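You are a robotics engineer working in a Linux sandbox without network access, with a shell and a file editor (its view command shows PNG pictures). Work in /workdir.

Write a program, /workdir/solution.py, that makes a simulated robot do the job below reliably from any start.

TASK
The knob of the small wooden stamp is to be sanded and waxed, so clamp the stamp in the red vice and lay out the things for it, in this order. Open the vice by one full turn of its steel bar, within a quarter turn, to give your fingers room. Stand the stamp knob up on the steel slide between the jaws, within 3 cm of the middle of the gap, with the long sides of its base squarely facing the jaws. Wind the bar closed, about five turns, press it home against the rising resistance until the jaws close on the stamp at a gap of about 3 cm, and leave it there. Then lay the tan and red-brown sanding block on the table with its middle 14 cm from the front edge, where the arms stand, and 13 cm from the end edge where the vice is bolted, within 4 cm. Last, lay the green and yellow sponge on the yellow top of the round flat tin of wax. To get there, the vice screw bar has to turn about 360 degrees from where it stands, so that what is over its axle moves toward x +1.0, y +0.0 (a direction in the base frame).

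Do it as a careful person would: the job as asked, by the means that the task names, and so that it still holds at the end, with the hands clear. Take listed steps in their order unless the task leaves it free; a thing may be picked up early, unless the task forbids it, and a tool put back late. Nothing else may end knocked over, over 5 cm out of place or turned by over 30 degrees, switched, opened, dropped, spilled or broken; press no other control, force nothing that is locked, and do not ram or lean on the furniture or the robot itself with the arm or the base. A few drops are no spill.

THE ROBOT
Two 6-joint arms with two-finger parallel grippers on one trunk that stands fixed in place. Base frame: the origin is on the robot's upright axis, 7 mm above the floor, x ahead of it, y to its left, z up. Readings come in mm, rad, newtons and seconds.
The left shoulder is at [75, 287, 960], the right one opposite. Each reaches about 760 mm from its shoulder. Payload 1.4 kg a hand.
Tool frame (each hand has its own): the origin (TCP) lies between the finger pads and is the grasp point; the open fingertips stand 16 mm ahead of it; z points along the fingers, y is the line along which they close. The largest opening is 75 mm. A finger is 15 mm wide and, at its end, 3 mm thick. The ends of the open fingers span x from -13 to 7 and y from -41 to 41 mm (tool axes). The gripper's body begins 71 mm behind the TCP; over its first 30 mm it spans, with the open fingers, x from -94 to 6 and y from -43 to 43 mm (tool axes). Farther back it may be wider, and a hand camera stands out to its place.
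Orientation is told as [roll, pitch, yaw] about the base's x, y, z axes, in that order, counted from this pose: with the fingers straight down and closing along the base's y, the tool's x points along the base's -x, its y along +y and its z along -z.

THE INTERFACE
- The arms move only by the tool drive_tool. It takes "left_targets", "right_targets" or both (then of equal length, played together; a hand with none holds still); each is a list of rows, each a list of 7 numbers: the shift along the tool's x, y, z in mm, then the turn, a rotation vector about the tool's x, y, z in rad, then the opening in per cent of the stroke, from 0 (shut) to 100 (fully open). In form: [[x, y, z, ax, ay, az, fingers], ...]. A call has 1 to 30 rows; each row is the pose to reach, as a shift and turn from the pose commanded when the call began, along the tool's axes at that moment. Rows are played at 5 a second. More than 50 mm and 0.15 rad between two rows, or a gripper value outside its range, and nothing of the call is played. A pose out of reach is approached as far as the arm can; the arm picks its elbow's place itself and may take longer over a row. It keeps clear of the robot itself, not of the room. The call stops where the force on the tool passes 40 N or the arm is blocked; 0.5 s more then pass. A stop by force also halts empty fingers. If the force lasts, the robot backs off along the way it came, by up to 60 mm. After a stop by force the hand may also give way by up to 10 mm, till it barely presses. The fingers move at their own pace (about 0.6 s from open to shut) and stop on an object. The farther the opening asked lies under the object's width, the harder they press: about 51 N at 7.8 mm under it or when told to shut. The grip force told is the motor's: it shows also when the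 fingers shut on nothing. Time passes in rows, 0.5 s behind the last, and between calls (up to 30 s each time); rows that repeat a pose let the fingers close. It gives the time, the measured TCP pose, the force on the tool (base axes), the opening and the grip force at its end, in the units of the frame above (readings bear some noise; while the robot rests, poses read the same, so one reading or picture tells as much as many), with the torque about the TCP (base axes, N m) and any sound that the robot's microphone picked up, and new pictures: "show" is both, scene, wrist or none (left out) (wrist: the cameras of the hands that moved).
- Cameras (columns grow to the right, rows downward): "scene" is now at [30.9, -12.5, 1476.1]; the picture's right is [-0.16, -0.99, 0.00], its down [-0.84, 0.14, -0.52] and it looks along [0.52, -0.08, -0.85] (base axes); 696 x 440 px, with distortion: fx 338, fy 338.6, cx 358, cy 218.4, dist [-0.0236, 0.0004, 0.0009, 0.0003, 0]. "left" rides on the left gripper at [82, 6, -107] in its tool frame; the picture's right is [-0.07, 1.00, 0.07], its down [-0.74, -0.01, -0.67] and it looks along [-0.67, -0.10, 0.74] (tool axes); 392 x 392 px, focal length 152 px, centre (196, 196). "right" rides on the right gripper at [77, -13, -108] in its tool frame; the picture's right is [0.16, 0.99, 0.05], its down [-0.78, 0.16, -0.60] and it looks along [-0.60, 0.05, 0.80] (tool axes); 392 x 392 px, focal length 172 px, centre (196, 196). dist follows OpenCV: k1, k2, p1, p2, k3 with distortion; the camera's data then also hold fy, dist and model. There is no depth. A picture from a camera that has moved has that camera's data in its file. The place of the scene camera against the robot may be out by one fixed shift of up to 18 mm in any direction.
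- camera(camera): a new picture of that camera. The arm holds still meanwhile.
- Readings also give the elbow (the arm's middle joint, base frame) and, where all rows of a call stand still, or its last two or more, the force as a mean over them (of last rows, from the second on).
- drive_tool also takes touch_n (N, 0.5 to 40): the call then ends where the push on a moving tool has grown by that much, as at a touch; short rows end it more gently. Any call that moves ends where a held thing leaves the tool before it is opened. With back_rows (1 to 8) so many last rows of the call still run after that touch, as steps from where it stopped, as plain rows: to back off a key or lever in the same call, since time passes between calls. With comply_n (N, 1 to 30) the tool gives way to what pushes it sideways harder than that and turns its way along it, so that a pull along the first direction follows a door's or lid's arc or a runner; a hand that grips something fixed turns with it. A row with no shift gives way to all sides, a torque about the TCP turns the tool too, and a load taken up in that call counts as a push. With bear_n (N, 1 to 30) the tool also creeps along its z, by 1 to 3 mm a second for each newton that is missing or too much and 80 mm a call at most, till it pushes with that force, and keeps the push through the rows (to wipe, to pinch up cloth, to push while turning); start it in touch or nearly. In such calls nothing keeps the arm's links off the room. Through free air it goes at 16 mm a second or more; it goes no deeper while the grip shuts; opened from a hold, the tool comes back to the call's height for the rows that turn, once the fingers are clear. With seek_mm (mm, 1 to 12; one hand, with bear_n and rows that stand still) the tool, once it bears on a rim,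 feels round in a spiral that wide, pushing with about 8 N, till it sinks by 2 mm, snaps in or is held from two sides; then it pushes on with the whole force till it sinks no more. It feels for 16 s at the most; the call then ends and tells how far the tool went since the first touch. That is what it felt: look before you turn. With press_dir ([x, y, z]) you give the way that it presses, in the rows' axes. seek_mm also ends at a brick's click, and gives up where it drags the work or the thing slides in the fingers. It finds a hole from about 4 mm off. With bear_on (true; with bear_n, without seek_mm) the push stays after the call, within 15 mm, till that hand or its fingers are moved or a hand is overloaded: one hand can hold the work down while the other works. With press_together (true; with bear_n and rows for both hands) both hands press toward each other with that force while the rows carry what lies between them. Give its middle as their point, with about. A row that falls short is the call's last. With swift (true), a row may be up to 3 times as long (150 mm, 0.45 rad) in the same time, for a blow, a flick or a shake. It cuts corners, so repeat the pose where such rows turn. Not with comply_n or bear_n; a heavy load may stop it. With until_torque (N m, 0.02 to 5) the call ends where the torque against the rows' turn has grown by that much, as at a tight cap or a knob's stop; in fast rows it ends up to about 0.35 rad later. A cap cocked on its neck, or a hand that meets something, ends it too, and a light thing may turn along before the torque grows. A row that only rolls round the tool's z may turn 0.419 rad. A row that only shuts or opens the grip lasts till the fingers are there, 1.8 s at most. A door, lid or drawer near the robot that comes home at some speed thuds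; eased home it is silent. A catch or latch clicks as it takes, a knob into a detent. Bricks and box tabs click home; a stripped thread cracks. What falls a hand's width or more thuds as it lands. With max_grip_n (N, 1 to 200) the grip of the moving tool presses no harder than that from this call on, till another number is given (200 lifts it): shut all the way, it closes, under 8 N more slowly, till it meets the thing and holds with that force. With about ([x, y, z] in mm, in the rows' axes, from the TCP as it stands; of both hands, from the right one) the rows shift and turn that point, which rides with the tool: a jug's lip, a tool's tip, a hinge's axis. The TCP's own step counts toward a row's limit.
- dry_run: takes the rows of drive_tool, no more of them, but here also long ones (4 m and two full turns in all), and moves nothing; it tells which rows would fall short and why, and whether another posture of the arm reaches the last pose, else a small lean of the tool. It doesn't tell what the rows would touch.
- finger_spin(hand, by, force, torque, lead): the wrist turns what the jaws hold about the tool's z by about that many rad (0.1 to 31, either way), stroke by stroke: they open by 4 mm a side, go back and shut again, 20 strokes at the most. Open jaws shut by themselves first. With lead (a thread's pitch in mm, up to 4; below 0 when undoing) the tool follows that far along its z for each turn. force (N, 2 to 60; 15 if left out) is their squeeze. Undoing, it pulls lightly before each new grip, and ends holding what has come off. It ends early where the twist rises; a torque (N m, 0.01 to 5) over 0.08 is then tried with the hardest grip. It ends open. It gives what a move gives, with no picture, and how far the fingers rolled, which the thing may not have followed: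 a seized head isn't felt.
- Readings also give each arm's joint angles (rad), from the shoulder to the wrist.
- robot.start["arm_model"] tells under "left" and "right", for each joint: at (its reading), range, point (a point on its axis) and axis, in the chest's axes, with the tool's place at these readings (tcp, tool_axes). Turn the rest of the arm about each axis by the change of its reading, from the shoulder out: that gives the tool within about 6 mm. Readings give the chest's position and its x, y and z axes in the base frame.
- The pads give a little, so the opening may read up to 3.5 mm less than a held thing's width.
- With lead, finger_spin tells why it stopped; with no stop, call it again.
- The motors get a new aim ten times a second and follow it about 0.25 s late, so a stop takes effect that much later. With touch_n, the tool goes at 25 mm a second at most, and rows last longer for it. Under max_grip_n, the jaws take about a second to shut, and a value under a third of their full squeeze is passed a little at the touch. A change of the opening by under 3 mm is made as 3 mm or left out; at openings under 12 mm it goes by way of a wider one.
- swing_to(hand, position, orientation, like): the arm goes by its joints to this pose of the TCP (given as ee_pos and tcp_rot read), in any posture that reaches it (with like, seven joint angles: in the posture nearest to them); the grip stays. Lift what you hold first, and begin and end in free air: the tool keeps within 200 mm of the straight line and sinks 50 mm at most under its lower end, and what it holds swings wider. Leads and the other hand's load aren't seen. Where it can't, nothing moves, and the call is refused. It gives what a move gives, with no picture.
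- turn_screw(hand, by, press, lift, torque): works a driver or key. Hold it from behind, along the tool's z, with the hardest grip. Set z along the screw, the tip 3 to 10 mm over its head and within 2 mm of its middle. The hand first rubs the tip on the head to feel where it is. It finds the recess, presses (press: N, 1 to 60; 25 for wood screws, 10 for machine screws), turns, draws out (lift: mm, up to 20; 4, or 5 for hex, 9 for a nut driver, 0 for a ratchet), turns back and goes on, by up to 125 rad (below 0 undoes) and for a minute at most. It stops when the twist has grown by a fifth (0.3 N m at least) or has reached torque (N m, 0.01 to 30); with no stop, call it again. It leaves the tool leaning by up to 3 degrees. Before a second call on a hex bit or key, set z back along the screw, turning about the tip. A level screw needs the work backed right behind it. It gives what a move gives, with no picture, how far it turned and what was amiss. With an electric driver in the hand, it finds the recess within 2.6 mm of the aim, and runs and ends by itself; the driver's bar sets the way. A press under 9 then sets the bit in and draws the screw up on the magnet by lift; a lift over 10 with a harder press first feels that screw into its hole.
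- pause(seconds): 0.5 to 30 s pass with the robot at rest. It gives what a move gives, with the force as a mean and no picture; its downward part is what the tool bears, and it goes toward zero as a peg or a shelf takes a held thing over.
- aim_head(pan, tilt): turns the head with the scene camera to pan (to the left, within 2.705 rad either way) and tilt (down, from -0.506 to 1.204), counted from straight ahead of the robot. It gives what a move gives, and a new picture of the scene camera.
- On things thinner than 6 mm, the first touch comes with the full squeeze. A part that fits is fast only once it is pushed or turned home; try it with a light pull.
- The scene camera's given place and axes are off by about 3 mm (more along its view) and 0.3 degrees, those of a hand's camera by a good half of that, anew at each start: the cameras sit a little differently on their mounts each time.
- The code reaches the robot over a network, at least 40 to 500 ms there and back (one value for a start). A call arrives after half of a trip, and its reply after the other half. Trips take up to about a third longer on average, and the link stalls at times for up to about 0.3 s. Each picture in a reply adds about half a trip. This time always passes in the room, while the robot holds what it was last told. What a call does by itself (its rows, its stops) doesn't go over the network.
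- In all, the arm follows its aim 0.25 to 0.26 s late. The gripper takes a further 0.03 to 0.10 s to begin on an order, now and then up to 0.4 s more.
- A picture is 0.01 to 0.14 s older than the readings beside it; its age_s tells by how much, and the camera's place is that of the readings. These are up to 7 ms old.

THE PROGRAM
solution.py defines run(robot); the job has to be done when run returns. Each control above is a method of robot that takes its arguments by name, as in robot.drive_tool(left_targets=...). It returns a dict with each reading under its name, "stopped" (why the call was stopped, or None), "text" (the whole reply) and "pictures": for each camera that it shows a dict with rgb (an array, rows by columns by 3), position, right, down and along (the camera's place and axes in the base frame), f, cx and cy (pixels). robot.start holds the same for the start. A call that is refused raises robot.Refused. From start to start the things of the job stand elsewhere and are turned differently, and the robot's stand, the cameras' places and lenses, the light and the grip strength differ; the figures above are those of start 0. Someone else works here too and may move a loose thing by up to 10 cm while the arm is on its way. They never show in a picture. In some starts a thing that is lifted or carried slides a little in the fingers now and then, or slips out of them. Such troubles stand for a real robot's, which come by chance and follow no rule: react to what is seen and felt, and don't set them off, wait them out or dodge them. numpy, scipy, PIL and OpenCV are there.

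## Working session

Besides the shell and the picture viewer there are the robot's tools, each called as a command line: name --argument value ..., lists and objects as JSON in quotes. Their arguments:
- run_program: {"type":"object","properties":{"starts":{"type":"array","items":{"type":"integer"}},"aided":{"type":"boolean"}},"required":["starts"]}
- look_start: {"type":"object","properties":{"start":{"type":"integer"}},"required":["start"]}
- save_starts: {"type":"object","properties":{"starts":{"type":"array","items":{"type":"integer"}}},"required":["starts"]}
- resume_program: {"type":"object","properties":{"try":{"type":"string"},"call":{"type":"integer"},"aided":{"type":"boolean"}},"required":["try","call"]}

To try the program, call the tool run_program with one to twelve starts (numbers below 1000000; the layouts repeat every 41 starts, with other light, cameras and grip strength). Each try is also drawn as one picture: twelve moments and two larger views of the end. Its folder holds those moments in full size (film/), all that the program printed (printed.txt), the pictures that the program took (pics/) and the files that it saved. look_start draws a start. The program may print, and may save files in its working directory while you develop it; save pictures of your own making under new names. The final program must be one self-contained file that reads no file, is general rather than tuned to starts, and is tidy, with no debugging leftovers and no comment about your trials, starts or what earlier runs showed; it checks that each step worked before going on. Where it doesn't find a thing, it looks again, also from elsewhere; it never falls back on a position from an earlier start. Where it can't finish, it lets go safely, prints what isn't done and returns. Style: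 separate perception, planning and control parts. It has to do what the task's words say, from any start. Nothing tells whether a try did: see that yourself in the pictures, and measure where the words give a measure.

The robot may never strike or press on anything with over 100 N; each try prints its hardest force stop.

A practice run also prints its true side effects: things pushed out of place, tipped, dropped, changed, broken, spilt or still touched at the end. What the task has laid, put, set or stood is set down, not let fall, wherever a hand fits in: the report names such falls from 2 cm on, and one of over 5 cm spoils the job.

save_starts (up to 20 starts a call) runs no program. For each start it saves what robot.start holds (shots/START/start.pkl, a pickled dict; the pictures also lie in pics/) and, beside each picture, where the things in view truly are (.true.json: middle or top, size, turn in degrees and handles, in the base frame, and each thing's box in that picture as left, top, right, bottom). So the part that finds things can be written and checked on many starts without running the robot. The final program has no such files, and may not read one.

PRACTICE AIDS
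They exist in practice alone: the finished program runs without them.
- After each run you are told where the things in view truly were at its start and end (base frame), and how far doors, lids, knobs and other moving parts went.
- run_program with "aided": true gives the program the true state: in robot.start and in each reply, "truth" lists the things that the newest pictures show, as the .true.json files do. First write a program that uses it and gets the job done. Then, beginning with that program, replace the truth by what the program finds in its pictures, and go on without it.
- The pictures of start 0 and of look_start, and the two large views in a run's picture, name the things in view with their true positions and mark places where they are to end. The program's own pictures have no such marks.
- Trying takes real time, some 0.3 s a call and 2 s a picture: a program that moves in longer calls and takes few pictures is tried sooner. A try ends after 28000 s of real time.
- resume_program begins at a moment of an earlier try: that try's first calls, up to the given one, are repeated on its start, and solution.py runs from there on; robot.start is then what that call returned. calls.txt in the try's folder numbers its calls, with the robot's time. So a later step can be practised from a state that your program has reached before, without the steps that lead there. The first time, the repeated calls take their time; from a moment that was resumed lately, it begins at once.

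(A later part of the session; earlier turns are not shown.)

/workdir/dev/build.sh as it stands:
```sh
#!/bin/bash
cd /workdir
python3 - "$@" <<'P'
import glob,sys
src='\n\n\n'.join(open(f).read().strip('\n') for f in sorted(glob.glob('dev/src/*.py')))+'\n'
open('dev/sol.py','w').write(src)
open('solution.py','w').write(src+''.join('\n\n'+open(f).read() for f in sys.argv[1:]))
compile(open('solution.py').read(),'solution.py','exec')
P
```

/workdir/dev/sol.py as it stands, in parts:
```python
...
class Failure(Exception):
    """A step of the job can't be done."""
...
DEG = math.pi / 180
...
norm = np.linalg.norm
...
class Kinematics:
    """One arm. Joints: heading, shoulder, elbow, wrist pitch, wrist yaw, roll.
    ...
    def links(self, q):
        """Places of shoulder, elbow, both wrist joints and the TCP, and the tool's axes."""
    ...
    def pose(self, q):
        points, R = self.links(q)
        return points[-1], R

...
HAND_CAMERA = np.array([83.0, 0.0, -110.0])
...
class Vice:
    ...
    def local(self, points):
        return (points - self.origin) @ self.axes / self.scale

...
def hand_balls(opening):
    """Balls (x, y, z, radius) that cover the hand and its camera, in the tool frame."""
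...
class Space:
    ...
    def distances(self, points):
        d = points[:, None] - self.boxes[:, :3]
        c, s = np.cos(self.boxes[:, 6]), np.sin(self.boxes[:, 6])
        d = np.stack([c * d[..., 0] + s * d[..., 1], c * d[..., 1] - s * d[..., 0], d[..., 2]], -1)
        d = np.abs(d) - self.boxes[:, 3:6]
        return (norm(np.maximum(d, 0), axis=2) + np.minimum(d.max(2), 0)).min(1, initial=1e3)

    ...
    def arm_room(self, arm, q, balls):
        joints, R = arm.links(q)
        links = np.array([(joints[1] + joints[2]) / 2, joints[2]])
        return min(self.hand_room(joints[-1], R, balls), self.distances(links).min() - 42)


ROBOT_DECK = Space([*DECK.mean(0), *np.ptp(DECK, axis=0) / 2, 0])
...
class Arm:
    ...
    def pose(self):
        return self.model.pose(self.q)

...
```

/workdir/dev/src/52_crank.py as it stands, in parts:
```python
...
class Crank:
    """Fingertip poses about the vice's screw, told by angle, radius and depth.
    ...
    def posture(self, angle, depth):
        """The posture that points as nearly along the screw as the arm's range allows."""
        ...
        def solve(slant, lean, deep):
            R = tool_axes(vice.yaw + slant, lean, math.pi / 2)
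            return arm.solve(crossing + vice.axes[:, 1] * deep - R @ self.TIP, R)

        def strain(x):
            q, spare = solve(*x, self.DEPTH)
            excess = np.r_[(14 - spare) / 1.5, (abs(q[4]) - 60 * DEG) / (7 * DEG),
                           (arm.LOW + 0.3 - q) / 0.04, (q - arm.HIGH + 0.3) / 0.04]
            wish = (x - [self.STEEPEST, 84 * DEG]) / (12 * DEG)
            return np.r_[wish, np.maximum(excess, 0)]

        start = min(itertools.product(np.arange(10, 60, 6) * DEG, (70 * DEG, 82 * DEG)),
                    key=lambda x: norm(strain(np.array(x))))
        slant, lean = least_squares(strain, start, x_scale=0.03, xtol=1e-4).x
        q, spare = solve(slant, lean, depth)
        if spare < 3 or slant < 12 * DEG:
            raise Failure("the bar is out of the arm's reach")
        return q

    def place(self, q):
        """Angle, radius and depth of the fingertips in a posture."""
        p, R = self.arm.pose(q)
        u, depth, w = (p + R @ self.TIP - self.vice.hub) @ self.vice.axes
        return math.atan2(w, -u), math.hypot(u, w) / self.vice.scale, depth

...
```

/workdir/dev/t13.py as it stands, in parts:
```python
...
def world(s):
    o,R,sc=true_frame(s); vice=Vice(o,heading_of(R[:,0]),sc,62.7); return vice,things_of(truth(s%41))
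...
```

```bash
cd /workdir && cat dev/h.py dev/e7.py dev/e6.py
```

```text
import pickle
np.set_printoptions(suppress=True,precision=1,linewidth=200)
def TT(r): return {x['name']:x for x in r.get('truth',[])}
class H:
    def __init__(s,robot):
        s.link=link=Link(robot); s.arms=arms={k:Arm(link,k) for k in('left','right')}; s.cal=cal=Calibration({k:a.model for k,a in arms.items()})
        pan=robot.start['head pan, tilt'][0]; s.log=log=[]
        for a in arms.values():
            a.resync(); a.opening=0; a.play([raised(a.model,a.aim,max(10,1000-a.pose[0][2])),rest_posture(a.model,pan)])
        r=link.call('camera',camera='scene'); s.vice=vice=find_vice(cal.view('scene',r))
        d=vice.world([-130,150,0])-r['pictures']['scene']['position']; s.pan=pan=heading_of(d)
        r=link.call('aim_head',pan=pan,tilt=math.atan2(-d[2],norm(d[:2]))); log.append(('cal','scene',r)); s.T=TT(r)
        cal.add('scene',r,sight_vice(cal.view('scene',r),vice),vice)
        views=[]
        for k,n in(('right',5),('left',5)):
            a=arms[k]
            for q in plan_vice_views(a.model,vice,s.space(),n):
                s.go(a,q); r=s.shot(k,'cal'); g=sight_vice(cal.view(k,r),vice,True)
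                if g: cal.add(k,r,g,vice); views.append((k,r))
                else: print('nosight',k)
            s.park(a)
        vice.gap=float(np.median([x[2].gap for x in cal.records]))
        vice.bar,c=find_bar([cal.view(*x) for x in views],vice); print('bar %.0f %.1f gap %.1f'%(vice.bar/DEG,c,vice.gap),'hub err',vice.hub-s.T['vice screw bar']['centre'])
    def space(s): return vice_space(s.vice)+ROBOT_DECK+Space.at_vice(s.vice,[[(-380,1000),(-10,2000),(-60,0)],[(-250,150),(-10,600),(0,80)],[(190,1000),(-10,2000),(0,300)]])
    def go(s,a,q): a.play(plan_route(a.model,a.aim,q,s.space(),hand_balls(a.opening)))
    def park(s,a): s.go(a,rest_posture(a.model,s.pan))
    def shot(s,k,tag):
        r=s.link.call('camera',camera=k); s.log.append((tag,k,r)); s.T.update(TT(r)); return r
    def save(s):
        v=s.vice; pickle.dump(dict(log=s.log,x=s.cal.x,vice=(v.origin,v.yaw,v.scale,v.gap,v.bar)),open('log.pkl','wb'))
def run(robot):
    h=H(robot)
    try: test(h)
    finally: h.save()
def test(h):
    vice=h.vice; link=h.link; cal=h.cal
    A=h.arms['right']; K=Crank(A.model,vice)
    def now(): return TT(link.reply).get('vice screw bar',{}).get('now',0)
    herr=(vice.hub-h.T['vice screw bar']['centre'])*[1,1,0]
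    def stamp_state(tag):
        t=TT(link.reply).get('grade stamp')
        print(tag,t and (vice.local(np.array(t['centre'])+herr),round(wrap(t['yaw']-vice.yaw/DEG,180)),t['tilt'],round((t['foot_top_z'][0]-h.T['sanding block']['foot_top_z'][0])/vice.scale)),'gap %.1f'%(now()/60))
    def stroke(sense,turn,verbose,limit=25):
        spoke=wrap(vice.bar-sense*20*DEG,np.pi)+sense*20*DEG
        turn=min(turn,122*DEG-sense*spoke)
        a0=spoke-sense*33*DEG; a1=spoke+sense*(turn-17*DEG); g0=vice.gap
        an=K.place(A.q)[0]
        A.play([K.posture(x,K.CLEAR) for x in np.linspace(an,a0,5)[1:]]); A.settle(K.posture(a0,K.CLEAR),4)
        lead=A.aim-A.q
        A.play([K.posture(a0,K.DEPTH)+lead],step=15); stalled=False
        for i in range(60):
            an,rad,dep=K.place(A.q); lead=A.aim-A.q
            J=A.jacobian(A.q); F=np.linalg.lstsq(J.T/A.STIFFNESS[:,None],lead,rcond=None)[0]
            if norm(F)>6.5: stamp_state('  %4.0f r%3.0f d%3.0f bar %6.1f F %s'%(an/DEG,rad,dep,now(),np.array([F@vice.spoke(an+sense*np.pi/2),F@vice.spoke(an),F@vice.axes[:,1]])))
            left=sense*(a1-an)
            if left<5*DEG: break
            if norm(F)>limit: stalled=True; break
            an+=sense*min(left,(18 if norm(F)<8 else 9)*DEG)
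            vice.gap=g0+sense*max(0,sense*(an-spoke))*6/2/np.pi
            if not A.play([K.posture(an,K.DEPTH)+lead],step=12): stalled=True; break
        if stalled: h.shot('right','press'); h.shot('scene','press')
        an=K.place(A.q)[0]; turn=sense*(an-spoke)+20*DEG
        vice.gap=g0+sense*turn*6/2/np.pi; vice.bar+=sense*turn
        A.play([K.posture(an-sense*12*DEG,K.DEPTH),K.posture(an-sense*12*DEG,K.CLEAR)],step=20)
        print('after',now(),round(wrap(now()-vice.bar/DEG,180)),end=' '); stamp_state('')
        return stalled
    h.go(A,K.posture(-50*DEG,-60)); b0=vice.bar
    while b0+2*np.pi-vice.bar>0.3: stroke(1,b0+2*np.pi-vice.bar,0)
    A.play([K.posture(K.place(A.q)[0],-60)])
    t=h.T['grade stamp']; st=Stamp(np.array([*t['centre'][:2],vice.table_z])+herr,rot(UP*t['yaw']*DEG),np.array(Stamp.NOMINAL)*vice.scale)
    sp=vice_space(vice)+ROBOT_DECK+Space.at_vice(vice,[[(-380,1000),(-8,2000),(-60,0)]])
    tr=plan_transfer([A.model],st,stamp_goals(st,vice),sp); g=tr.grasp; M=A.model
    def post(th,up): 
        p,R=g.tool(th); q,spare=M.solve(p+up*UP,R); return q if spare>5 else raised(M,M.solve(p,R)[0],up)
    def move(q,n=1,tol=2):
        for x in np.linspace(A.q,q,n+1)[1:]: A.play([x+np.clip(A.aim-A.q,-.04,.04)],step=12)
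        return A.settle(q,tol)
    h.go(A,post(st,70)); A.grip(60); h.shot('right','stamp')
    print('hover',move(post(st,32))); h.shot('right','stamp')
    print('down',move(post(st,0),2)); h.shot('right','stamp'); stamp_state('pre'); A.grip(0,30); A.play([A.aim]*3); print(A.width); stamp_state('gripped'); h.shot('right','held')
    A.play([post(st,45)],step=12); stamp_state('lifted'); h.shot('right','held')
    mid=replace(tr.goal,p=tr.goal.p+vice.axes[:,1]*12); A.play(plan_route(M,A.aim,post(mid,90),sp,g.balls(st)),step=20); A.settle(post(mid,90)); stamp_state('gate'); h.shot('right','held'); h.shot('scene','held')
    move(post(mid,22),3,5); print(move(post(tr.goal,10),1,1.2)); stamp_state('over');  h.shot('right','held')
    for up in (3,-4):
        A.play([post(tr.goal,up)+np.clip(A.aim-A.q,-.04,.04)],step=8); stamp_state('low %s'%((A.pose[0]-g.tool(tr.goal)[0])@vice.axes))
    h.shot('right','held')
    A.grip(release_opening(g)); stamp_state('open'); h.shot('right','placed')
    move(post(tr.goal,45),3,8); stamp_state('away'); h.shot('right','placed')
    A.grip(0); h.go(A,K.posture(60*DEG,-60)); h.shot('scene','placed')
    for i in range(16):
        if stroke(-1,4,now()<2080): break
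        if i%2: h.shot('scene','wind')
    h.shot('scene','closed'); stamp_state('end')
    h.go(A,post(tr.goal,50)); h.shot('right','closed')
def run(robot):
    h=H(robot)
    try: test(h)
    finally: h.save()
def test(h):
    A=h.arms['left']; M=A.model; N='sanding block'
    t=h.T[N]; c=np.array(t['centre']); c[2]=t['foot_top_z'][1]; out=level(heading_of(c-M.mount)); ax=level(t['yaw']*DEG)
    if ax@out>0: ax=-ax
    tip=c+ax*t['size'][0]*0.28
    def post(tip,roll):
        for lean in np.arange(35,72,1)*DEG:
            R=tool_axes(heading_of(tip-M.mount),lean,roll); q=M.reach(tip-R@FINGERTIP,R,14,0.15)
            if q is not None: return q
    roll=np.pi/2
    h.go(A,post(tip+70*UP-20*out,roll)); h.shot('left','blk')
    q=post(tip+20*UP,roll); A.play([q]); print('settle',A.settle(q)); h.shot('left','blk')
    def T():
        p,R=A.pose; return p+R@FINGERTIP
    def rep(s): 
        b=TT(h.link.reply).get(N); print(s,T()-tip,b and (b['centre'],b['yaw'],b['tilt']))
    q=post(tip,roll); lead=A.aim-A.q
    for F in (0,1,2,3):
        A.play([q+A.jacobian(q).T@(-F*UP)/A.STIFFNESS],step=10); rep(F)
    d=unit(h.vice.world([-236,122,0])*[1,1,0]-tip*[1,1,0])
    for k in range(1,9):
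        q=post(tip+d*20*k,roll)
        A.play([q+A.jacobian(q).T@(-F*UP+1.5*d)/A.STIFFNESS],step=10); rep(d*20*k)
    h.shot('left','blk');h.shot('scene','blk')
    A.play([A.q,post(T()+50*UP,roll)],step=15); rep('up')
```

View /workdir/start0/pics/000_scene.png

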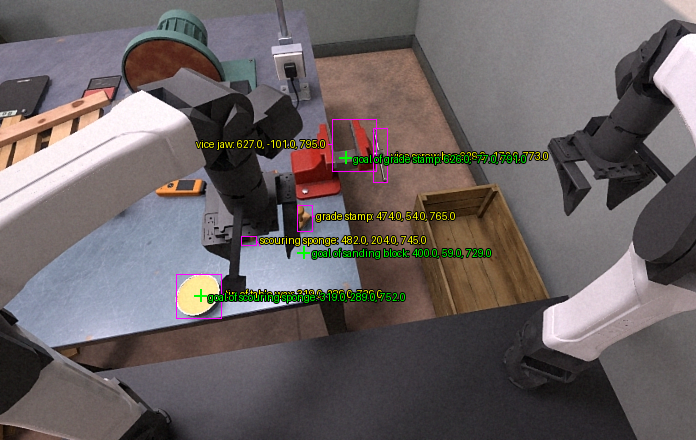

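```bash
cd /workdir && cat dev/t13.py dev/t14.py dev/t18.py dev/t16.py dev/t11.py dev/tab.py dev/mont.py; ls runs/014_start0 runs/014_start0/pics; cat shots/0/pics/000_scene.true.json | head -c 4000
```

```text
from sol import *
from tab import truth
from vm import true_frame
import time
np.set_printoptions(suppress=True,precision=1,linewidth=200)
def things_of(T):
    out={}
    for n,K in (('grade stamp',Stamp),('sanding block',Block),('tin of table wax',Tin),('moisture meter',Block)):
        t=T.get(n)
        if t: out[K if n[0]!='m' else 'meter']=K(np.array([*t['centre'][:2],t['foot_top_z'][0]]),rot(UP*t['yaw']*DEG),np.array(t['size'])*([102/96,102/96,24/21] if K is Tin else 1))
    t=T.get('scouring sponge')
    if t:
        c=np.array(t['corners']); a,b=(c[0]-c[3])[:2],(c[1]-c[0])[:2]
        if norm(a)<norm(b): a,b=b,a
        out[Sponge]=Sponge(np.array([*t['centre'][:2],2*t['centre'][2]-t['top_z']-2]),rot(UP*heading_of(a)),np.array([norm(a)+5,norm(b)+5,2*(t['top_z']-t['centre'][2])+2]))
    return out
def world(s):
    o,R,sc=true_frame(s); vice=Vice(o,heading_of(R[:,0]),sc,62.7); return vice,things_of(truth(s%41))
if __name__=='__main__':
  arms=[Kinematics('left'),Kinematics('right')]
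  for s in range(41):
    vice,th=world(s); sp=vice_space(vice)+ROBOT_DECK+Space.at_vice(vice,[[(-380,1000),(-8,2000),(-60,0)]])+space_of([t for k,t in th.items() if k!=Stamp])
    t0=time.time(); t=plan_transfer(arms,th[Stamp],stamp_goals(th[Stamp],vice),sp)
    print(s,'%.1fs'%(time.time()-t0),t and (t.arm.side,round(t.cost,1),round(math.acos(-t.grasp.R[2,2])/DEG),round(t.goal.tilt/DEG),[round(t.arm.solve(*t.grasp.tool(x))[1]) for x in (th[Stamp],t.goal)]),th[Sponge].size/vice.scale,th[Stamp].size/vice.scale,th[Block].size/vice.scale)
from t13 import *
for s in (36,28,18,27,16,1,11,5,4,37,39,31,20,0):
    vice,th=world(s); K=Crank(Kinematics('right'),vice); o=[]
    for a in (-106,-90,-60,-30,0,30,60,90,106):
        try:
            q=K.posture(a*DEG,K.DEPTH); K.posture(a*DEG,K.CLEAR); z=K.arm.pose(q)[1][:,2]@vice.axes; o.append('%2.0f/%2.0f/%2.0f/%-3.0f'%(heading_of(z)/DEG,math.acos(-z[2])/DEG,K.posture(a*DEG,K.CLEAR)[4]/DEG,K.arm.solve(*K.arm.pose(q))[1]))
        except Failure: o.append('  -  ')
    d=vice.hub-K.arm.mount; print('%2d'%s,' '.join(o),'dist %.0f radial %.0f'%(norm(d[:2]),(heading_of(d)-vice.yaw)/DEG))
from t13 import *
for s,a in ((16,-90),(4,0),(39,-30)):
    vice,th=world(s); K=Crank(Kinematics('right'),vice)
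    q=K.posture(a*DEG,K.DEPTH); p,R=K.arm.pose(q); print(q/DEG,K.arm.solve(p,R)[1],K.arm.solve(p-50*vice.axes[:,1],R)[1], K.arm.links(q)[0][2:])
from t13 import *
import pickle,sys
from mont import mont
np.set_printoptions(suppress=True,precision=0,linewidth=200)
def crop(v,t,txt,h=32,z=3):
    x,y=v.project(t.middle).round().astype(int); im=cv2.warpAffine(v.rgb[...,::-1].astype(np.uint8),np.float32([[z,0,z*(h-x)],[0,z,z*(h-y)]]),(int(2*h*z),)*2,flags=cv2.INTER_CUBIC)
    im=(255*(im/255)**.75).astype(np.uint8)
    for P in t.parts(): cv2.polylines(im,[cv2.convexHull(((v.project(P)-[x-h,y-h])*z*8).astype(np.int32))],True,(255,255,0),1,cv2.LINE_AA,3)
    cv2.putText(im,txt,(2,12),0,.45,(255,255,255)); return im
if __name__=='__main__':
 ims=[]
 for s in list(range(44)):
    r=pickle.load(open(f'shots/{s}/start.pkl','rb')); vice,th=world(s)
    dz=truth(s)['vice screw bar']['centre'][2]-truth(s%41)['vice screw bar']['centre'][2]
    cal=Calibration({k:Kinematics(k) for k in('left','right')}); v=cal.view('scene',r); v.p[2]-=dz; vice.gap=56.7
    g=sight_vice(v,vice)
    if g: piv=vice.world([0,0,60]); v.p=piv-v.R@unit(g.place)*norm(piv-v.p)
    v.balance(table_colour(v,vice)[0]); c=find_table_corner(v,vice); o=[]
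    zone=silhouette(v,[vice.world(box((-375,200),(-8,620),(0,30)))]); bl=vice.parts(); t0=time.time()
    floor=(1-silhouette(v,[vice.world(box((-375,400),(-5,900),(0,1)))]))*(v.light<-.3)
    for K in (Tin,Sponge,Block,Stamp):
        unk=silhouette(v,v.blockers+bl)|floor
        f=search(v,K(np.zeros(3),np.eye(3),np.array(K.NOMINAL)*vice.scale),vice.table_z,zone,bl,unk)
        t=th.get(K); vis=0
        if t: m=silhouette(v,t.parts()); vis=1-silhouette(v,v.blockers)[m>0].mean() if m.any() else 0
        if f: bl=bl+f.parts()
        if f and t:
            e=norm((f.middle-t.middle)[:2]); a=wrap(f.yaw-t.yaw,np.pi)/DEG*(K!=Tin)
            if e>6 or abs(a)>6 or f.worth<.78: o.append('%s v%.1f w%.2f e%.0f a%.0f'%(K.NAME[:2],vis,f.worth,e,a)+(' %s'%(f.size-t.size) if K==Block else '')+(' TILT' if f.tilt>.1 else ''))
            if e>7 or abs(a)>6 or f.tilt>.1: ims.append(crop(v,f,'%d %s'%(s,K.NAME)))
        elif f or vis>.5: o.append('%s v%.1f %s'%(K.NAME[:2],vis,'FALSE %.2f'%f.worth if f else 'MISS')); ims.append(crop(v,f or t,'%d %s'%(s,o[-1])))
    if o: print(s,' | '.join(o))
 print(time.time()-t0); mont(ims,9,'pics/m.png')
from sol import *
from tab import truth
rows=[]
for s in range(41):
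    T=truth(s); out=[s]
    for n in ('sanding block','grade stamp','scouring sponge','tin of table wax'):
        t=T.get(n)
        if not t: out.append((0,'-')); continue
        c=np.array(t['centre']); 
        yaw=t['yaw']*DEG if 'yaw' in t else heading_of(np.array(t['corners'][0])-t['corners'][3])
        o=[]
        for y in (300,-300):
            d=c-[60,y,0]; o.append('%3.0f/%3.0f'%(norm(d[:2]),wrap(yaw-heading_of(d),np.pi)/DEG))
        out.append((min(norm((c-[60,y,0])[:2]) for y in (300,-300)),' '.join(o)+(' '+str([int(x) for x in t['size']])+' z%d'%t['foot_top_z'][0] if n[1]=='a' else '')))
    rows.append(out)
for r in sorted(rows,key=lambda r:-r[1][0]): print('%2d'%r[0],' | '.join(x[1] for x in r[1:]))
import json,glob,pickle,sys
def truth(s):
    T={}
    for c in ['left','right','scene']:
        for t in json.load(open(f'shots/{s}/pics/000_{c}.true.json'))['things']:
            T[t['name']]=t
    return T
if __name__=='__main__':
  S=sorted(int(x.split('/')[1]) for x in glob.glob('shots/*'))
  names=set()
  for s in S: names|=set(truth(s))
  print(names)
  for n in sorted(names):
    print('==',n)
    for s in S:
        t=truth(s).get(n)
        if t: print(s,' '.join(f'{v}'.replace('.0','').replace(' ','') if k!='axis' else str(v) for k,v in t.items() if k not in('name','box','moves','shut_open','handles','corners')))
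import cv2,sys,numpy as np
def mont(ims,cols,out,scale=1):
    ims=[cv2.imread(i) if isinstance(i,str) else i for i in ims]
    h=max(i.shape[0] for i in ims); w=max(i.shape[1] for i in ims)
    rows=-(-len(ims)//cols); M=np.zeros((h*rows,w*cols,3),np.uint8)
    for k,i in enumerate(ims): M[k//cols*h:k//cols*h+i.shape[0],k%cols*w:k%cols*w+i.shape[1]]=i
    if scale!=1: M=cv2.resize(M,None,fx=scale,fy=scale,interpolation=cv2.INTER_CUBIC if scale>1 else cv2.INTER_AREA)
    cv2.imwrite(out,M)
if __name__=='__main__':
    ims=[cv2.imread(f) for f in sys.argv[3:]]
    ims=[i[::-1,::-1] if i.shape[:2]==(392,392) else i for i in ims]
    mont(ims,int(sys.argv[1]),'pics/m.png',float(sys.argv[2]))
runs/014_start0:
calls.txt
film
film.png
log.pkl
pics
printed.txt
solution.py

runs/014_start0/pics:
000_left.json
000_left.png
000_right.json
000_right.png
000_scene.json
000_scene.png
006_scene.json
006_scene.png
007_scene.json
007_scene.png
010_right.json
010_right.png
012_right.json
012_right.png
015_right.json
015_right.png
018_right.json
018_right.png
020_right.json
020_right.png
025_left.json
025_left.png
027_left.json
027_left.png
030_left.json
030_left.png
033_left.json
033_left.png
035_left.json
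035_left.png
091_right.json
091_right.png
094_right.json
094_right.png
097_right.json
097_right.png
101_right.json
101_right.png
103_right.json
103_right.png
107_right.json
107_right.png
108_scene.json
108_scene.png
118_right.json
118_right.png
121_right.json
121_right.png
123_right.json
123_right.png
127_right.json
127_right.png
131_scene.json
131_scene.png
163_scene.json
163_scene.png
203_scene.json
203_scene.png
240_scene.json
240_scene.png
278_scene.json
278_scene.png
315_scene.json
315_scene.png
353_scene.json
353_scene.png
373_right.json
373_right.png
374_scene.json
374_scene.png
376_scene.json
376_scene.png
378_right.json
378_right.png
{"time_s": 0.0, "things": [{"name": "vice screw bar", "centre": [629.0, -172.0, 773.0], "handles": [[629.0, -173.0, 773.0]], "moves": "turns", "axis": [-0.03, 1.0, 0.0], "pivot": [629.0, -156.0, 773.0], "now": 3400.0, "shut_open": [0.0, 200.0], "box": [373, 128, 387, 182]}, {"name": "grade stamp", "centre": [474.0, 54.0, 765.0], "size": [49.0, 28.0, 72.0], "yaw": -44.0, "tilt": 0, "foot_top_z": [729.0, 801.0], "box": [297, 205, 312, 231]}, {"name": "vice jaw", "centre": [627.0, -101.0, 795.0], "moves": "slides", "axis": [0.03, -1.0, 0.0], "now": 53.5, "shut_open": [0.0, 76.0], "box": [332, 119, 376, 171]}, {"name": "sanding block", "centre": [598.0, 148.0, 743.0], "size": [100.0, 58.0, 27.0], "yaw": 102.0, "tilt": 0, "foot_top_z": [729.0, 757.0]}, {"name": "right front corner of the table", "top": [397.0, 154.0, 729.0], "size": [425.0, 236.0], "yaw": -88.0}, {"name": "scouring sponge", "centre": [482.0, 204.0, 745.0], "corners": [[529.0, 185.0, 745.0], [517.0, 240.0, 732.0], [434.0, 223.0, 732.0], [446.0, 168.0, 732.0]], "top_z": 759.0, "box": [241, 236, 256, 245]}, {"name": "tin of table wax", "centre": [319.0, 289.0, 739.0], "size":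 [91.0, 91.0, 20.0], "yaw": -86.0, "tilt": 0, "foot_top_z": [729.0, 749.0], "box": [176, 274, 221, 318]}]}
```

```bash
cd /workdir && python3 - <<'P'
import re
f='dev/src/52_crank.py'; s=open(f).read()
old=s[s.index("        def strain(x):"):s.index("    def place(self, q):")]
new='''        def strain(x):
            off = [(x - [self.STEEPEST, 84 * DEG]) / (12 * DEG)]
            for deep in (self.DEPTH, self.CLEAR):
                q, spare = solve(*x, deep)
                excess = np.r_[(14 - spare) / 2, (abs(q[4]) - 60 * DEG) / (10 * DEG),
                               (arm.LOW + 0.25 - q) / 0.05, (q - arm.HIGH + 0.25) / 0.05]
                off.append(np.maximum(excess, 0))
            return np.concatenate(off)

        start = min(itertools.product(np.arange(14, 58, 6) * DEG, (70 * DEG, 82 * DEG)),
                    key=lambda x: norm(strain(np.array(x))))
        bounds = [12 * DEG, 45 * DEG], [self.STEEPEST, 90 * DEG]
        q, spare = solve(*least_squares(strain, start, bounds=bounds, xtol=1e-4).x, depth)
        if spare < 3:
            raise Failure("the bar is out of the arm's reach")
        return q

'''
open(f,'w').write(s.replace(old,new))
P
dev/build.sh; time python3 dev/t14.py; cat > dev/t18.py <<'P'
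from t13 import *
np.set_printoptions(precision=0)
for s in (4,39,37,20,0,36):
  vice,th=world(s); K=Crank(Kinematics('right'),vice); print(s)
  for a in (-106,-60,0,60,106):
    q=K.posture(a*DEG,K.DEPTH); p,R=K.arm.pose(q); print(a,q/DEG,K.posture(a*DEG,K.CLEAR)/DEG,'deck room %.0f'%min(ROBOT_DECK.arm_room(K.arm,x,hand_balls(0)) for x in (q,K.posture(a*DEG,K.CLEAR))),K.arm.links(q)[0][2:4].ravel())
P
python3 dev/t18.py
```

```text
36 26/80/30/15  32/80/38/17  43/82/51/19  51/83/60/20  54/83/63/25  54/83/63/21  48/85/56/20  38/85/45/18  33/85/38/17  dist 715 radial 8
28 41/81/44/15  46/82/50/15  56/84/61/17  56/84/61/43  56/84/61/56  56/84/61/51  56/84/61/31  52/85/56/16  46/85/50/16  dist 690 radial 12
18 36/81/42/17  41/81/48/18  51/83/60/20  54/83/63/36  54/83/63/49  54/83/63/45  54/83/63/25  47/85/55/20  41/85/49/19  dist 691 radial 9
27 37/81/44/18  43/82/51/19  53/83/62/21  53/83/63/43  53/83/63/55  53/83/63/50  54/83/63/28  47/85/56/20  42/86/50/19  dist 688 radial 8
16 40/82/57/27  45/82/62/28  48/79/66/46  48/79/66/70  48/79/66/80  48/79/66/73  48/79/66/51  47/82/65/29  44/86/62/28  dist 652 radial 0
 1 50/83/59/20  54/83/63/25  54/83/63/56  53/83/63/82  53/83/63/94  53/83/63/88  54/83/63/67  54/83/63/36  54/83/62/21  dist 652 radial 9
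11 58/84/46/70  58/84/46/85  58/84/45/114 58/84/45/139 58/84/44/151 58/84/45/147 58/84/45/127 58/84/46/98  58/84/46/83  dist 631 radial 30
 5 58/84/53/71  58/84/53/86  58/84/52/115 58/84/52/141 58/84/52/156 58/84/52/153 58/84/52/134 58/84/53/106 58/84/53/90  dist 610 radial 24
 4 58/68/65/152 58/68/65/157 58/70/65/166 58/72/65/173 58/72/64/178 58/72/65/181 58/70/65/177 58/68/65/167 58/68/65/160 dist 336 radial -11
37 58/67/66/140 58/68/65/145 58/69/65/156 58/71/65/164 58/71/65/170 58/71/65/172 58/69/65/167 58/68/65/156 58/67/66/149 dist 350 radial -12
39 58/74/59/285 58/72/58/299 58/70/57/329 58/70/58/355 58/73/60/369 58/76/62/368 57/79/62/354 56/81/61/328 56/82/61/313 dist 387 radial 27
31 54/67/67/132 55/67/67/136 57/66/66/144 58/66/66/156 58/66/66/162 58/66/66/157 57/66/66/146 55/67/67/140 54/67/67/137 dist 437 radial -6
20 58/66/66/173 58/66/66/182 58/67/66/199 58/67/65/211 58/68/65/217 58/67/65/214 58/67/66/203 58/66/66/186 58/66/66/177 dist 359 radial -5
 0 53/83/63/50  53/83/63/63  53/82/64/91  52/82/64/117 52/82/64/135 52/82/64/137 53/82/64/123 53/83/63/98  53/83/63/83  dist 583 radial 10
4
-106 [-82.  59. 104.  28.  67. -12.] [-88.  66.  88.  50.  65. -26.] deck room 83 [ 113. -672.  879.  111. -658.  806.]
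-60 [-87.  59. 108.  37.  68. -25.] [-93.  65.  93.  58.  65. -38.] deck room 56 [  81. -658.  873.   79. -629.  805.]
0 [-90.  52. 112.  51.  68. -37.] [-96.  59.  97.  69.  64. -49.] deck room 28 [  57. -653.  904.   58. -610.  844.]
60 [-87.  42. 112.  51.  68. -25.] [-93.  50.  97.  69.  65. -38.] deck room 46 [  81. -658.  965.   79. -629.  898.]
106 [-82.  41. 107.  43.  67. -12.] [-88.  50.  91.  63.  65. -26.] deck room 75 [ 113. -672.  982.  111. -658.  909.]
39
-106 [-35.  50. 140. -74.  51.  69.] [-44.  48. 140. -65.  59.  61.] deck room 38 [ 254. -435.  878.  309. -473.  845.]
-60 [-33.  44. 151. -74.  48.  66.] [-44.  41. 150. -62.  57.  55.] deck room 3 [ 225. -409.  899.  278. -444.  861.]
0 [-33.  30. 161. -74.  49.  69.] [-46.  26. 160. -60.  60.  58.] deck room 9 [ 198. -391.  937.  253. -427.  903.]
60 [-34.  24. 157. -74.  51.  76.] [-46.  22. 156. -65.  62.  69.] deck room 29 [ 210. -403.  955.  268. -443.  933.]
106 [-35.  30. 147. -74.  52.  79.] [-45.  29. 147. -68.  61.  74.] deck room 43 [ 242. -429.  947.  301. -470.  930.]
37
-106 [-87.  61. 100.  28.  67. -10.] [-92.  68.  84.  50.  66. -24.] deck room 102 [  83. -686.  873.   82. -673.  800.]
-60 [-91.  60. 105.  36.  68. -23.] [-97.  67.  89.  57.  65. -36.] deck room 73 [  53. -669.  869.   54. -642.  800.]
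0 [-94.  53. 110.  49.  68. -34.] [-100.   60.   94.   67.   65.  -45.] deck room 42 [  32. -660.  903.   35. -622.  840.]
60 [-91.  44. 109.  49.  68. -23.] [-97.  52.  93.  68.  65. -36.] deck room 62 [  53. -669.  961.   54. -642.  892.]
106 [-87.  44. 103.  42.  67. -10.] [-92.  53.  87.  62.  66. -24.] deck room 94 [  83. -686.  975.   82. -673.  902.]
20
-106 [-72.  54. 110.   9.  66.   7.] [-79.  60.  96.  32.  66.  -9.] deck room 71 [ 169. -640.  894.  172. -648.  821.]
-60 [-76.  51. 118.  13.  67.  -2.] [-83.  57. 103.  37.  66. -19.] deck room 40 [ 141. -621.  898.  141. -619.  824.]
0 [-79.  41. 123.  25.  67. -10.] [-86.  48. 109.  48.  65. -26.] deck room 18 [ 122. -612.  942.  120. -601.  869.]
60 [-76.  33. 119.  30.  67.  -2.] [-83.  41. 105.  51.  66. -19.] deck room 36 [ 141. -621.  992.  141. -619.  918.]
106 [-72.  36. 112.  26.  66.   7.] [-79.  44.  98.  47.  66.  -9.] deck room 68 [ 169. -640.  998.  172. -648.  924.]
0
-106 [ -4.  90.  65. -51.  58.  78.] [ -9.  91.  61. -46.  63.  75.] deck room 215 [ 502. -328.  764.  574. -333.  746.]
-60 [ -4.  83.  83. -61.  58.  78.] [-10.  83.  80. -56.  64.  75.] deck room 193 [ 460. -328.  770.  531. -334.  752.]
0 [ -4.  71.  99. -65.  58.  78.] [-11.  71.  96. -59.  64.  74.] deck room 175 [ 432. -328.  817.  504. -334.  798.]
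60 [ -4.  65.  95. -55.  58.  78.] [-10.  66.  92. -50.  64.  75.] deck room 192 [ 460. -328.  862.  531. -334.  843.]
106 [ -4.  71.  80. -46.  58.  78.] [ -9.  71.  77. -41.  63.  75.] deck room 214 [ 502. -328.  865.  574. -333.  848.]
36
-106 [  7.  90.  42. -30.  25.  85.] [  2.  91.  40. -29.  30.  84.] deck room 244 [ 563. -235.  843.  635. -226.  828.]
-60 [  4.  89.  45. -31.  46.  81.] [ -1.  90.  40. -27.  51.  80.] deck room 245 [ 563. -269.  843.  635. -264.  828.]
0 [  2.  81.  49. -27.  58.  78.] [ -3.  83.  44. -21.  63.  76.] deck room 250 [ 566. -283.  890.  638. -281.  873.]
60 [  3.  78.  45. -25.  52.  83.] [ -2.  80.  40. -21.  56.  82.] deck room 258 [ 575. -275.  928.  648. -272.  917.]
106 [  6.  79.  43. -26.  34.  87.] [  1.  81.  40. -24.  38.  86.] deck room 258 [ 576. -249.  929.  649. -241.  921.]
real	0m4.036s
user	0m3.949s
sys	0m0.080s
```

```bash
cd /workdir && python3 - <<'P'
import re
f='dev/src/52_crank.py'; s=open(f).read()
s=s.replace('''                excess = np.r_[(14 - spare) / 2, (abs(q[4]) - 60 * DEG) / (10 * DEG),
                               (arm.LOW + 0.25 - q) / 0.05, (q - arm.HIGH + 0.25) / 0.05]
''','''                over_deck = ROBOT_DECK.distances(arm.links(q)[0][2:4])
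                excess = np.r_[(14 - spare) / 2, (abs(q[4]) - 60 * DEG) / (10 * DEG),
                               (arm.LOW + 0.25 - q) / 0.05, (q - arm.HIGH + 0.25) / 0.05,
                               (q[2] - 2.4) / 0.15, (80 - over_deck) / 10]
''')
open(f,'w').write(s)
P
dev/build.sh; time python3 dev/t14.py | tail -7;  python3 dev/t18.py | head -24
```

```text
 5 58/84/53/71  58/84/53/86  58/84/52/115 58/84/52/141 58/84/52/156 58/84/52/153 58/84/52/134 58/84/53/106 58/84/53/90  dist 610 radial 24
 4 58/68/65/152 58/68/65/157 58/70/65/166 58/72/65/173 58/72/64/178 58/72/65/181 58/70/65/177 58/68/65/167 58/68/65/160 dist 336 radial -11
37 58/67/66/140 58/68/65/145 58/69/65/156 58/71/65/164 58/71/65/170 58/71/65/172 58/69/65/167 58/68/65/156 58/67/66/149 dist 350 radial -12
39 58/74/59/285 58/68/55/299 58/60/50/321 58/55/45/332 58/52/42/325 58/55/45/317 58/61/50/309 58/69/56/301 58/73/59/297 dist 387 radial 27
31 54/67/67/132 55/67/67/136 57/66/66/144 58/66/66/156 58/66/66/162 58/66/66/157 57/66/66/146 55/67/67/140 54/67/67/137 dist 437 radial -6
20 58/66/66/173 58/66/66/182 58/67/66/199 58/67/65/211 58/68/65/217 58/67/65/214 58/67/66/203 58/66/66/186 58/66/66/177 dist 359 radial -5
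 0 53/83/63/50  53/83/63/63  53/82/64/91  52/82/64/117 52/82/64/135 52/82/64/137 53/82/64/123 53/83/63/98  53/83/63/83  dist 583 radial 10
4
-106 [-82.  59. 104.  28.  67. -12.] [-88.  66.  88.  50.  65. -26.] deck room 83 [ 113. -672.  879.  111. -658.  806.]
-60 [-87.  59. 108.  37.  68. -25.] [-93.  65.  93.  58.  65. -38.] deck room 56 [  81. -658.  873.   79. -629.  805.]
0 [-90.  52. 112.  51.  68. -37.] [-96.  59.  97.  69.  64. -49.] deck room 28 [  57. -653.  904.   58. -610.  844.]
60 [-87.  42. 112.  51.  68. -25.] [-93.  50.  97.  69.  65. -38.] deck room 46 [  81. -658.  965.   79. -629.  898.]
106 [-82.  41. 107.  43.  67. -12.] [-88.  50.  91.  63.  65. -26.] deck room 75 [ 113. -672.  982.  111. -658.  909.]
39
-106 [-35.  50. 140. -74.  51.  69.] [-44.  48. 140. -65.  59.  61.] deck room 38 [ 254. -435.  878.  309. -473.  845.]
-60 [-31.  32. 149. -49.  42.  59.] [-42.  30. 148. -39.  50.  48.] deck room 36 [ 243. -411.  938.  290. -440.  889.]
0 [-28.   7. 150. -18.  35.  56.] [-39.   7. 149.  -9.  42.  45.] deck room 68 [ 239. -394. 1018.  282. -416.  962.]
60 [-31.   5. 147. -21.  42.  59.] [-42.   5. 145. -10.  50.  48.] deck room 93 [ 241. -411. 1035.  289. -440.  987.]
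106 [-35.  20. 144. -47.  51.  68.] [-44.  19. 142. -37.  59.  60.] deck room 87 [ 255. -435.  990.  309. -473.  956.]
37
-106 [-87.  61. 100.  28.  67. -10.] [-92.  68.  84.  50.  66. -24.] deck room 102 [  83. -686.  873.   82. -673.  800.]
-60 [-91.  60. 105.  36.  68. -23.] [-97.  67.  89.  57.  65. -36.] deck room 73 [  53. -669.  869.   54. -642.  800.]
0 [-94.  53. 110.  49.  68. -34.] [-100.   60.   94.   67.   65.  -45.] deck room 42 [  32. -660.  903.   35. -622.  840.]
60 [-91.  44. 109.  49.  68. -23.] [-97.  52.  93.  68.  65. -36.] deck room 62 [  53. -669.  961.   54. -642.  892.]
106 [-87.  44. 103.  42.  67. -10.] [-92.  53.  87.  62.  66. -24.] deck room 94 [  83. -686.  975.   82. -673.  902.]
20
-106 [-72.  54. 110.   9.  66.   7.] [-79.  60.  96.  32.  66.  -9.] deck room 71 [ 169. -640.  894.  172. -648.  821.]
-60 [-76.  51. 118.  13.  67.  -2.] [-83.  57. 103.  37.  66. -19.] deck room 40 [ 141. -621.  898.  141. -619.  824.]
0 [-79.  41. 123.  25.  67. -10.] [-86.  48. 109.  48.  65. -26.] deck room 18 [ 122. -612.  942.  120. -601.  869.]
60 [-76.  33. 119.  30.  67.  -2.] [-83.  41. 105.  51.  66. -19.] deck room 36 [ 141. -621.  992.  141. -619.  918.]
106 [-72.  36. 112.  26.  66.   7.] [-79.  44.  98.  47.  66.  -9.] deck room 68 [ 169. -640.  998.  172. -648.  924.]
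real	0m6.793s
user	0m6.903s
sys	0m0.056s
```

```bash
cd /workdir && cat runs/014_start0/printed.txt | cut -c1-170; python3 dev/mont.py 4 0.9 runs/014_start0/pics/{091,094,097,103,107,118,127,378}_right.png
```

```text
bar -22 2.2 gap 56.7 hub err [-3.9 -3.8  0.8]
after 3545.0 2  (array([-158.6,  114.4,   37.1]), -45, 0, 0) gap 59.1
    29 r 61 d 16 bar 3647.7 F [4.6 1.9 4.4] (array([-158.6,  114.4,   37.1]), -45, 0, 0) gap 60.8
    44 r 61 d 19 bar 3668.9 F [4.4 2.5 4.1] (array([-158.6,  114.4,   37.1]), -45, 0, 0) gap 61.1
after 3724.5 1  (array([-158.6,  114.4,   37.1]), -45, 0, 0) gap 62.1
after 3750.3 -8  (array([-158.6,  114.4,   37.1]), -45, 0, 0) gap 62.5
hover 0.7869622685264442
down 1.8542250320984386
pre (array([-158.6,  114.4,   37.1]), -45, 0, 0) gap 62.5
27.4
gripped (array([-157.6,  113.3,   38.2]), -45, 2, 0) gap 62.5
lifted (array([-163. ,  108.2,   71.1]), -46, 2, 34) gap 62.5
gate (array([-22.1, -32. , 197.2]), -1, 8, 159) gap 62.5
5.421266622055547
over (array([  2.1, -38.9, 116.7]), -1, 9, 77) gap 62.5
low [0.3 0.6 6.3] (array([  0. , -38.9, 108.2]), -1, 9, 69) gap 62.5
low [ 1.2  0.9 -0.7] (array([  2.1, -38.9, 101.8]), -1, 9, 61) gap 62.5
open (array([  3. , -45.3,  99.7]), -1, 0, 63) gap 62.5
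away (array([  3. , -45.3,  99.7]), -1, 0, 63) gap 62.5
after 3655.6 -3  (array([  3.1, -43.2,  99.7]), -1, 0, 63) gap 60.9
after 3470.2 -6  (array([  3.2, -40. ,  99.7]), -1, 0, 63) gap 57.8
after 3293.0 -4  (array([  3.2, -37.9,  99.7]), -1, 0, 63) gap 54.9
after 3109.4 -6  (array([  3.3, -34.7,  99.7]), -1, 0, 63) gap 51.8
after 2929.3 -6  (array([  3.4, -31.5,  99.7]), -1, 0, 63) gap 48.8
after 2753.7 -3  (array([  3.5, -28.4,  99.7]), -1, 0, 63) gap 45.9
after 2568.0 -5  (array([  3.5, -25.2,  99.7]), -1, 0, 63) gap 42.8
after 2391.9 -5  (array([  3.6, -22. ,  99.7]), -1, 0, 63) gap 39.9
after 2211.2 -5  (array([  3.7, -19.9,  99.7]), -1, 0, 63) gap 36.9
after 2032.4 -5  (array([  3.7, -16.7,  99.7]), -1, 0, 63) gap 33.9
after 1852.6 -5  (array([  2.7, -13.5,  99.7]), -1, 0, 63) gap 30.9
after 1669.3 -5  (array([  2.8, -11.4,  99.7]), -1, 2, 63) gap 27.8
    19 r 60 d 16 bar 1634.0 F [ 7.9 -3.3  3.3] (array([  2.8, -11.4,  99.7]), -2, 3, 63) gap 27.2
    17 r 59 d 16 bar 1632.1 F [ 9.8 -4.9  4.1] (array([  2.8, -11.4,  99.7]), -2, 3, 63) gap 27.2
    15 r 59 d 16 bar 1630.7 F [11.3 -5.9  4.8] (array([  2.8, -11.4,  99.7]), -2, 3, 63) gap 27.2
    14 r 58 d 17 bar 1629.0 F [12.5 -6.4  5.2] (array([  2.8, -11.4,  99.7]), -3, 4, 61) gap 27.1
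    10 r 58 d 16 bar 1626.9 F [13.4 -6.1  5.7] (array([  2.8, -10.3,  99.7]), -3, 4, 61) gap 27.1
     6 r 59 d 16 bar 1623.1 F [15.3 -5.5  6.3] (array([  2.8, -10.3,  99.7]), -4, 4, 61) gap 27.1
    -0 r 59 d 16 bar 1617.9 F [16.7 -4.   6.8] (array([  2.8, -10.3,  99.7]), -5, 5, 61) gap 27.0
    -4 r 60 d 17 bar 1614.1 F [18.9 -4.3  7.7] (array([  2.8, -10.3,  99.7]), -7, 5, 61) gap 26.9
    -6 r 60 d 17 bar 1610.7 F [20.5 -4.7  8.7] (array([  2.8, -10.3,  99.7]), -7, 5, 61) gap 26.8
    -8 r 59 d 16 bar 1609.1 F [22.8 -5.9  9.9] (array([  2.8, -10.3,  99.7]), -8, 5, 61) gap 26.8
after 1609.0 17  (array([  2.8, -10.3,  99.7]), -8, 5, 61) gap 26.8
end (array([  2.8, -10.3,  99.7]), -8, 5, 61) gap 26.8
```

View /workdir/pics/m.png

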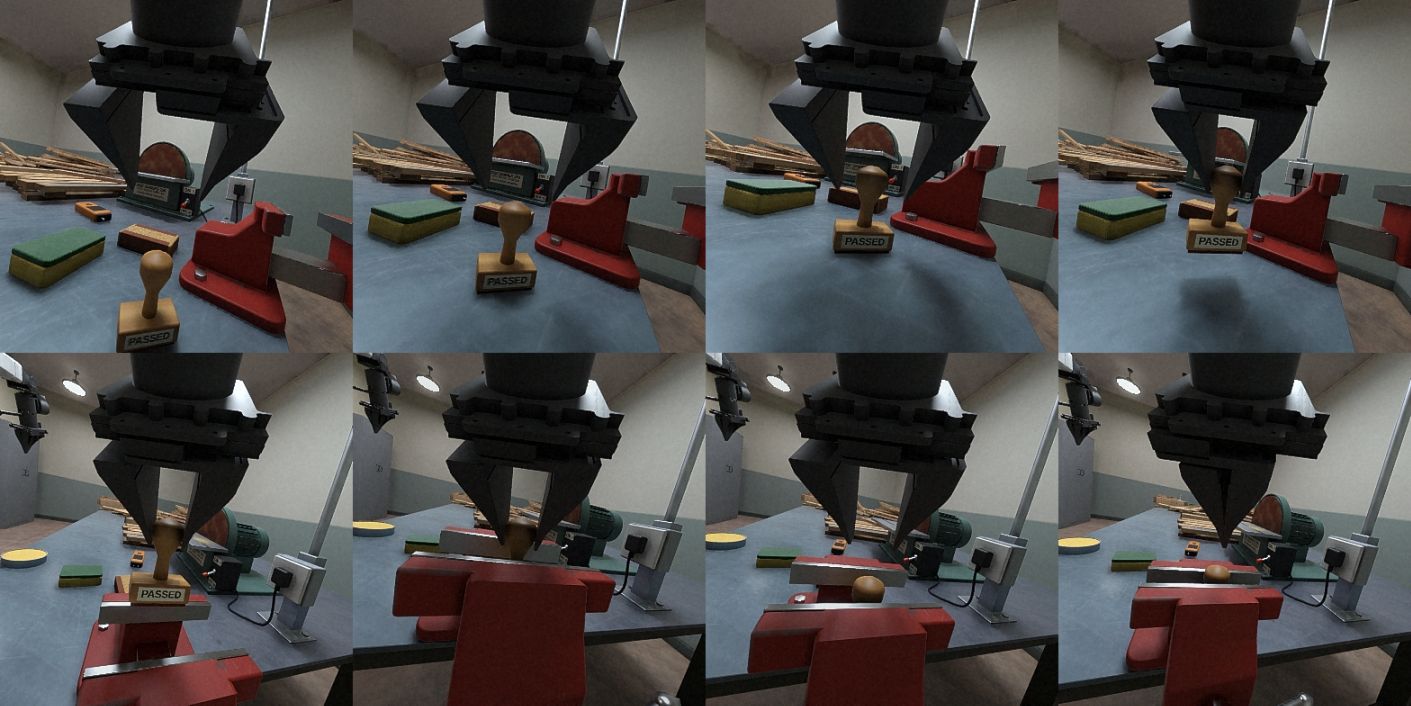

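```bash
cd /workdir && python3 - <<'P'
f='dev/src/52_crank.py'; s=open(f).read()
s=s.replace('''                over_deck = ROBOT_DECK.distances(arm.links(q)[0][2:4])
''','''                joints, R = arm.links(q)
                bulges = np.vstack([joints[2:4], joints[4] + R @ HAND_CAMERA])
''').replace("(q[2] - 2.4) / 0.15, (80 - over_deck) / 10]","(q[2] - 2.4) / 0.15,\n                               ([80, 80, 62] - ROBOT_DECK.distances(bulges)) / 8]")
open(f,'w').write(s)
P
dev/build.sh; python3 dev/t18.py | grep -o "room [0-9]*" | tr '\n' ' '; cat > dev/t19.py <<'P'
from t13 import *
np.set_printoptions(precision=0)
for s in range(41):
    vice,th=world(s); print('%2d %.3f'%(s,vice.scale),' '.join('%s%s'%(k if k=='meter' else k.NAME[:2],vice.local(t.p)[:2]) for k,t in th.items()))
v,_=world(0); print(v.local(np.array([400,59,729])))
P
python3 dev/t19.py
```

```text
room 83 room 56 room 28 room 46 room 75 room 38 room 37 room 68 room 93 room 87 room 102 room 73 room 42 room 62 room 94 room 71 room 40 room 18 room 36 room 68 room 215 room 193 room 175 room 192 room 214 room 244 room 245 room 250 room 258 room 258  0 0.944 st[-157.  115.] sa[-23. 211.] ti[-313.  369.] sp[-144.  274.]
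 1 1.050 st[-130.  145.] sa[ 34. 308.] ti[-295.  364.] meter[-18. 432.] sp[-155.  281.]
 2 0.946 st[-139.  147.] sa[ 88. 263.] ti[-268.  306.] sp[-114.  321.]
 3 0.974 st[-130.  136.] sa[  5. 244.] ti[-234.  258.] meter[ 70. 474.] sp[-154.  378.]
 4 0.953 st[-171.  167.] sa[ 21. 275.] ti[-296.  305.] sp[-160.  323.]
 5 1.043 st[-188.  117.] sa[ 87. 276.] ti[-269.  288.] meter[ 30. 437.] sp[-94. 323.]
 6 1.020 st[-106.  112.] sa[108. 262.] ti[-313.  319.] meter[ 45. 486.] sp[-153.  308.]
 7 1.050 st[-126.   53.] sa[ 25. 256.] ti[-263.  325.] meter[-34. 462.] sp[-124.  359.]
 8 1.054 st[-181.  154.] sa[-39. 194.] ti[-290.  273.] meter[-23. 418.] sp[-132.  364.]
 9 1.034 st[-116.   82.] sa[ 24. 229.] ti[-318.  346.] meter[-21. 429.] sp[-159.  378.]
10 0.956 st[-132.  206.] sa[ 30. 233.] ti[-273.  270.] sp[-153.  340.]
11 1.055 st[-183.    9.] sa[102. 267.] meter[-14. 444.] sp[-138.  302.]
12 1.039 st[-182.  165.] sa[-16. 189.] ti[-292.  360.] meter[ -0. 442.] sp[-159.  258.]
13 0.974 st[-141.  165.] sa[-29. 249.] ti[-224.  383.] meter[-41. 472.] sp[-185.  250.]
14 1.024 st[-130.  185.] sa[  9. 281.] ti[-305.  275.] meter[ 34. 482.] sp[-173.  285.]
15 0.964 st[-183.  158.] sa[ 46. 265.] ti[-323.  285.] sp[-149.  303.]
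16 1.052 st[-188.  116.] sa[ -1. 295.] ti[-327.  379.] meter[ 60. 444.] sp[-147.  321.]
17 1.045 st[-176.   14.] sa[-37. 222.] ti[-303.  286.] meter[-18. 497.] sp[-116.  356.]
18 1.018 st[-154.  141.] sa[-33. 244.] ti[-317.  313.] meter[ 28. 489.] sp[-169.  327.]
19 1.052 st[-148.   54.] sa[ 57. 268.] ti[-308.  317.] meter[  5. 440.] sp[-122.  313.]
20 0.965 st[-164.  159.] sa[ 49. 187.] ti[-233.  372.] sp[-106.  324.]
21 1.043 st[-132.  148.] sa[ 90. 318.] ti[-292.  302.] meter[-57. 483.] sp[-141.  331.]
22 1.032 st[-154.   27.] sa[-35. 240.] ti[-305.  276.] sp[-193.  286.]
23 0.962 st[-164.  109.] sa[ 36. 234.] ti[-267.  373.] sp[-118.  238.]
24 1.050 st[-119.  249.] sa[ 18. 332.] ti[-227.  252.] meter[ 29. 457.] sp[-189.  378.]
25 1.045 st[-181.   17.] sa[ 32. 288.] ti[-287.  384.] sp[-154.  371.]
26 0.978 st[-178.   88.] sa[ 99. 339.] ti[-292.  359.] meter[ 47. 473.] sp[-135.  282.]
27 1.041 st[-177.  160.] sa[ 52. 257.] ti[-267.  325.] meter[-24. 430.] sp[-146.  233.]
28 1.039 st[-111.   22.] sa[ 11. 193.] ti[-314.  327.] meter[-20. 421.] sp[-195.  297.]
29 0.967 st[-136.  122.] sa[ 72. 314.] ti[-323.  376.] sp[-161.  246.]
30 0.979 st[-137.   60.] sa[ 57. 262.] ti[-312.  297.] meter[-34. 419.] sp[-105.  282.]
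31 0.979 st[-186.  128.] sa[ -4. 258.] ti[-273.  372.] sp[-217.  238.]
32 1.029 st[-180.   61.] sa[ 39. 187.] ti[-275.  292.] meter[ 71. 485.] sp[-151.  360.]
33 0.946 st[-149.  138.] sa[-39. 338.] ti[-311.  267.] sp[-191.  248.]
34 0.960 st[-171.   34.] sa[ 92. 297.] ti[-307.  352.] sp[-144.  294.]
35 1.038 st[-151.  135.] sa[ 52. 217.] ti[-268.  274.] meter[ 31. 430.] sp[-146.  316.]
36 1.020 st[-159.   60.] sa[ 91. 305.] ti[-296.  357.] meter[-28. 484.] sp[-124.  365.]
37 0.946 st[-108.  151.] sa[ -4. 184.] ti[-286.  372.] sp[-167.  349.]
38 1.034 st[-120.  101.] sa[ -8. 321.] ti[-282.  318.] meter[-19. 434.] sp[-157.  319.]
39 1.022 st[-112.   16.] sa[-30. 293.] ti[-193.  273.] sp[-231.  375.]
40 1.048 st[-129.  260.] sa[ 47. 241.] ti[-280.  253.] meter[-50. 492.] sp[-217.  382.]
[-235.  123.   -1.]
```

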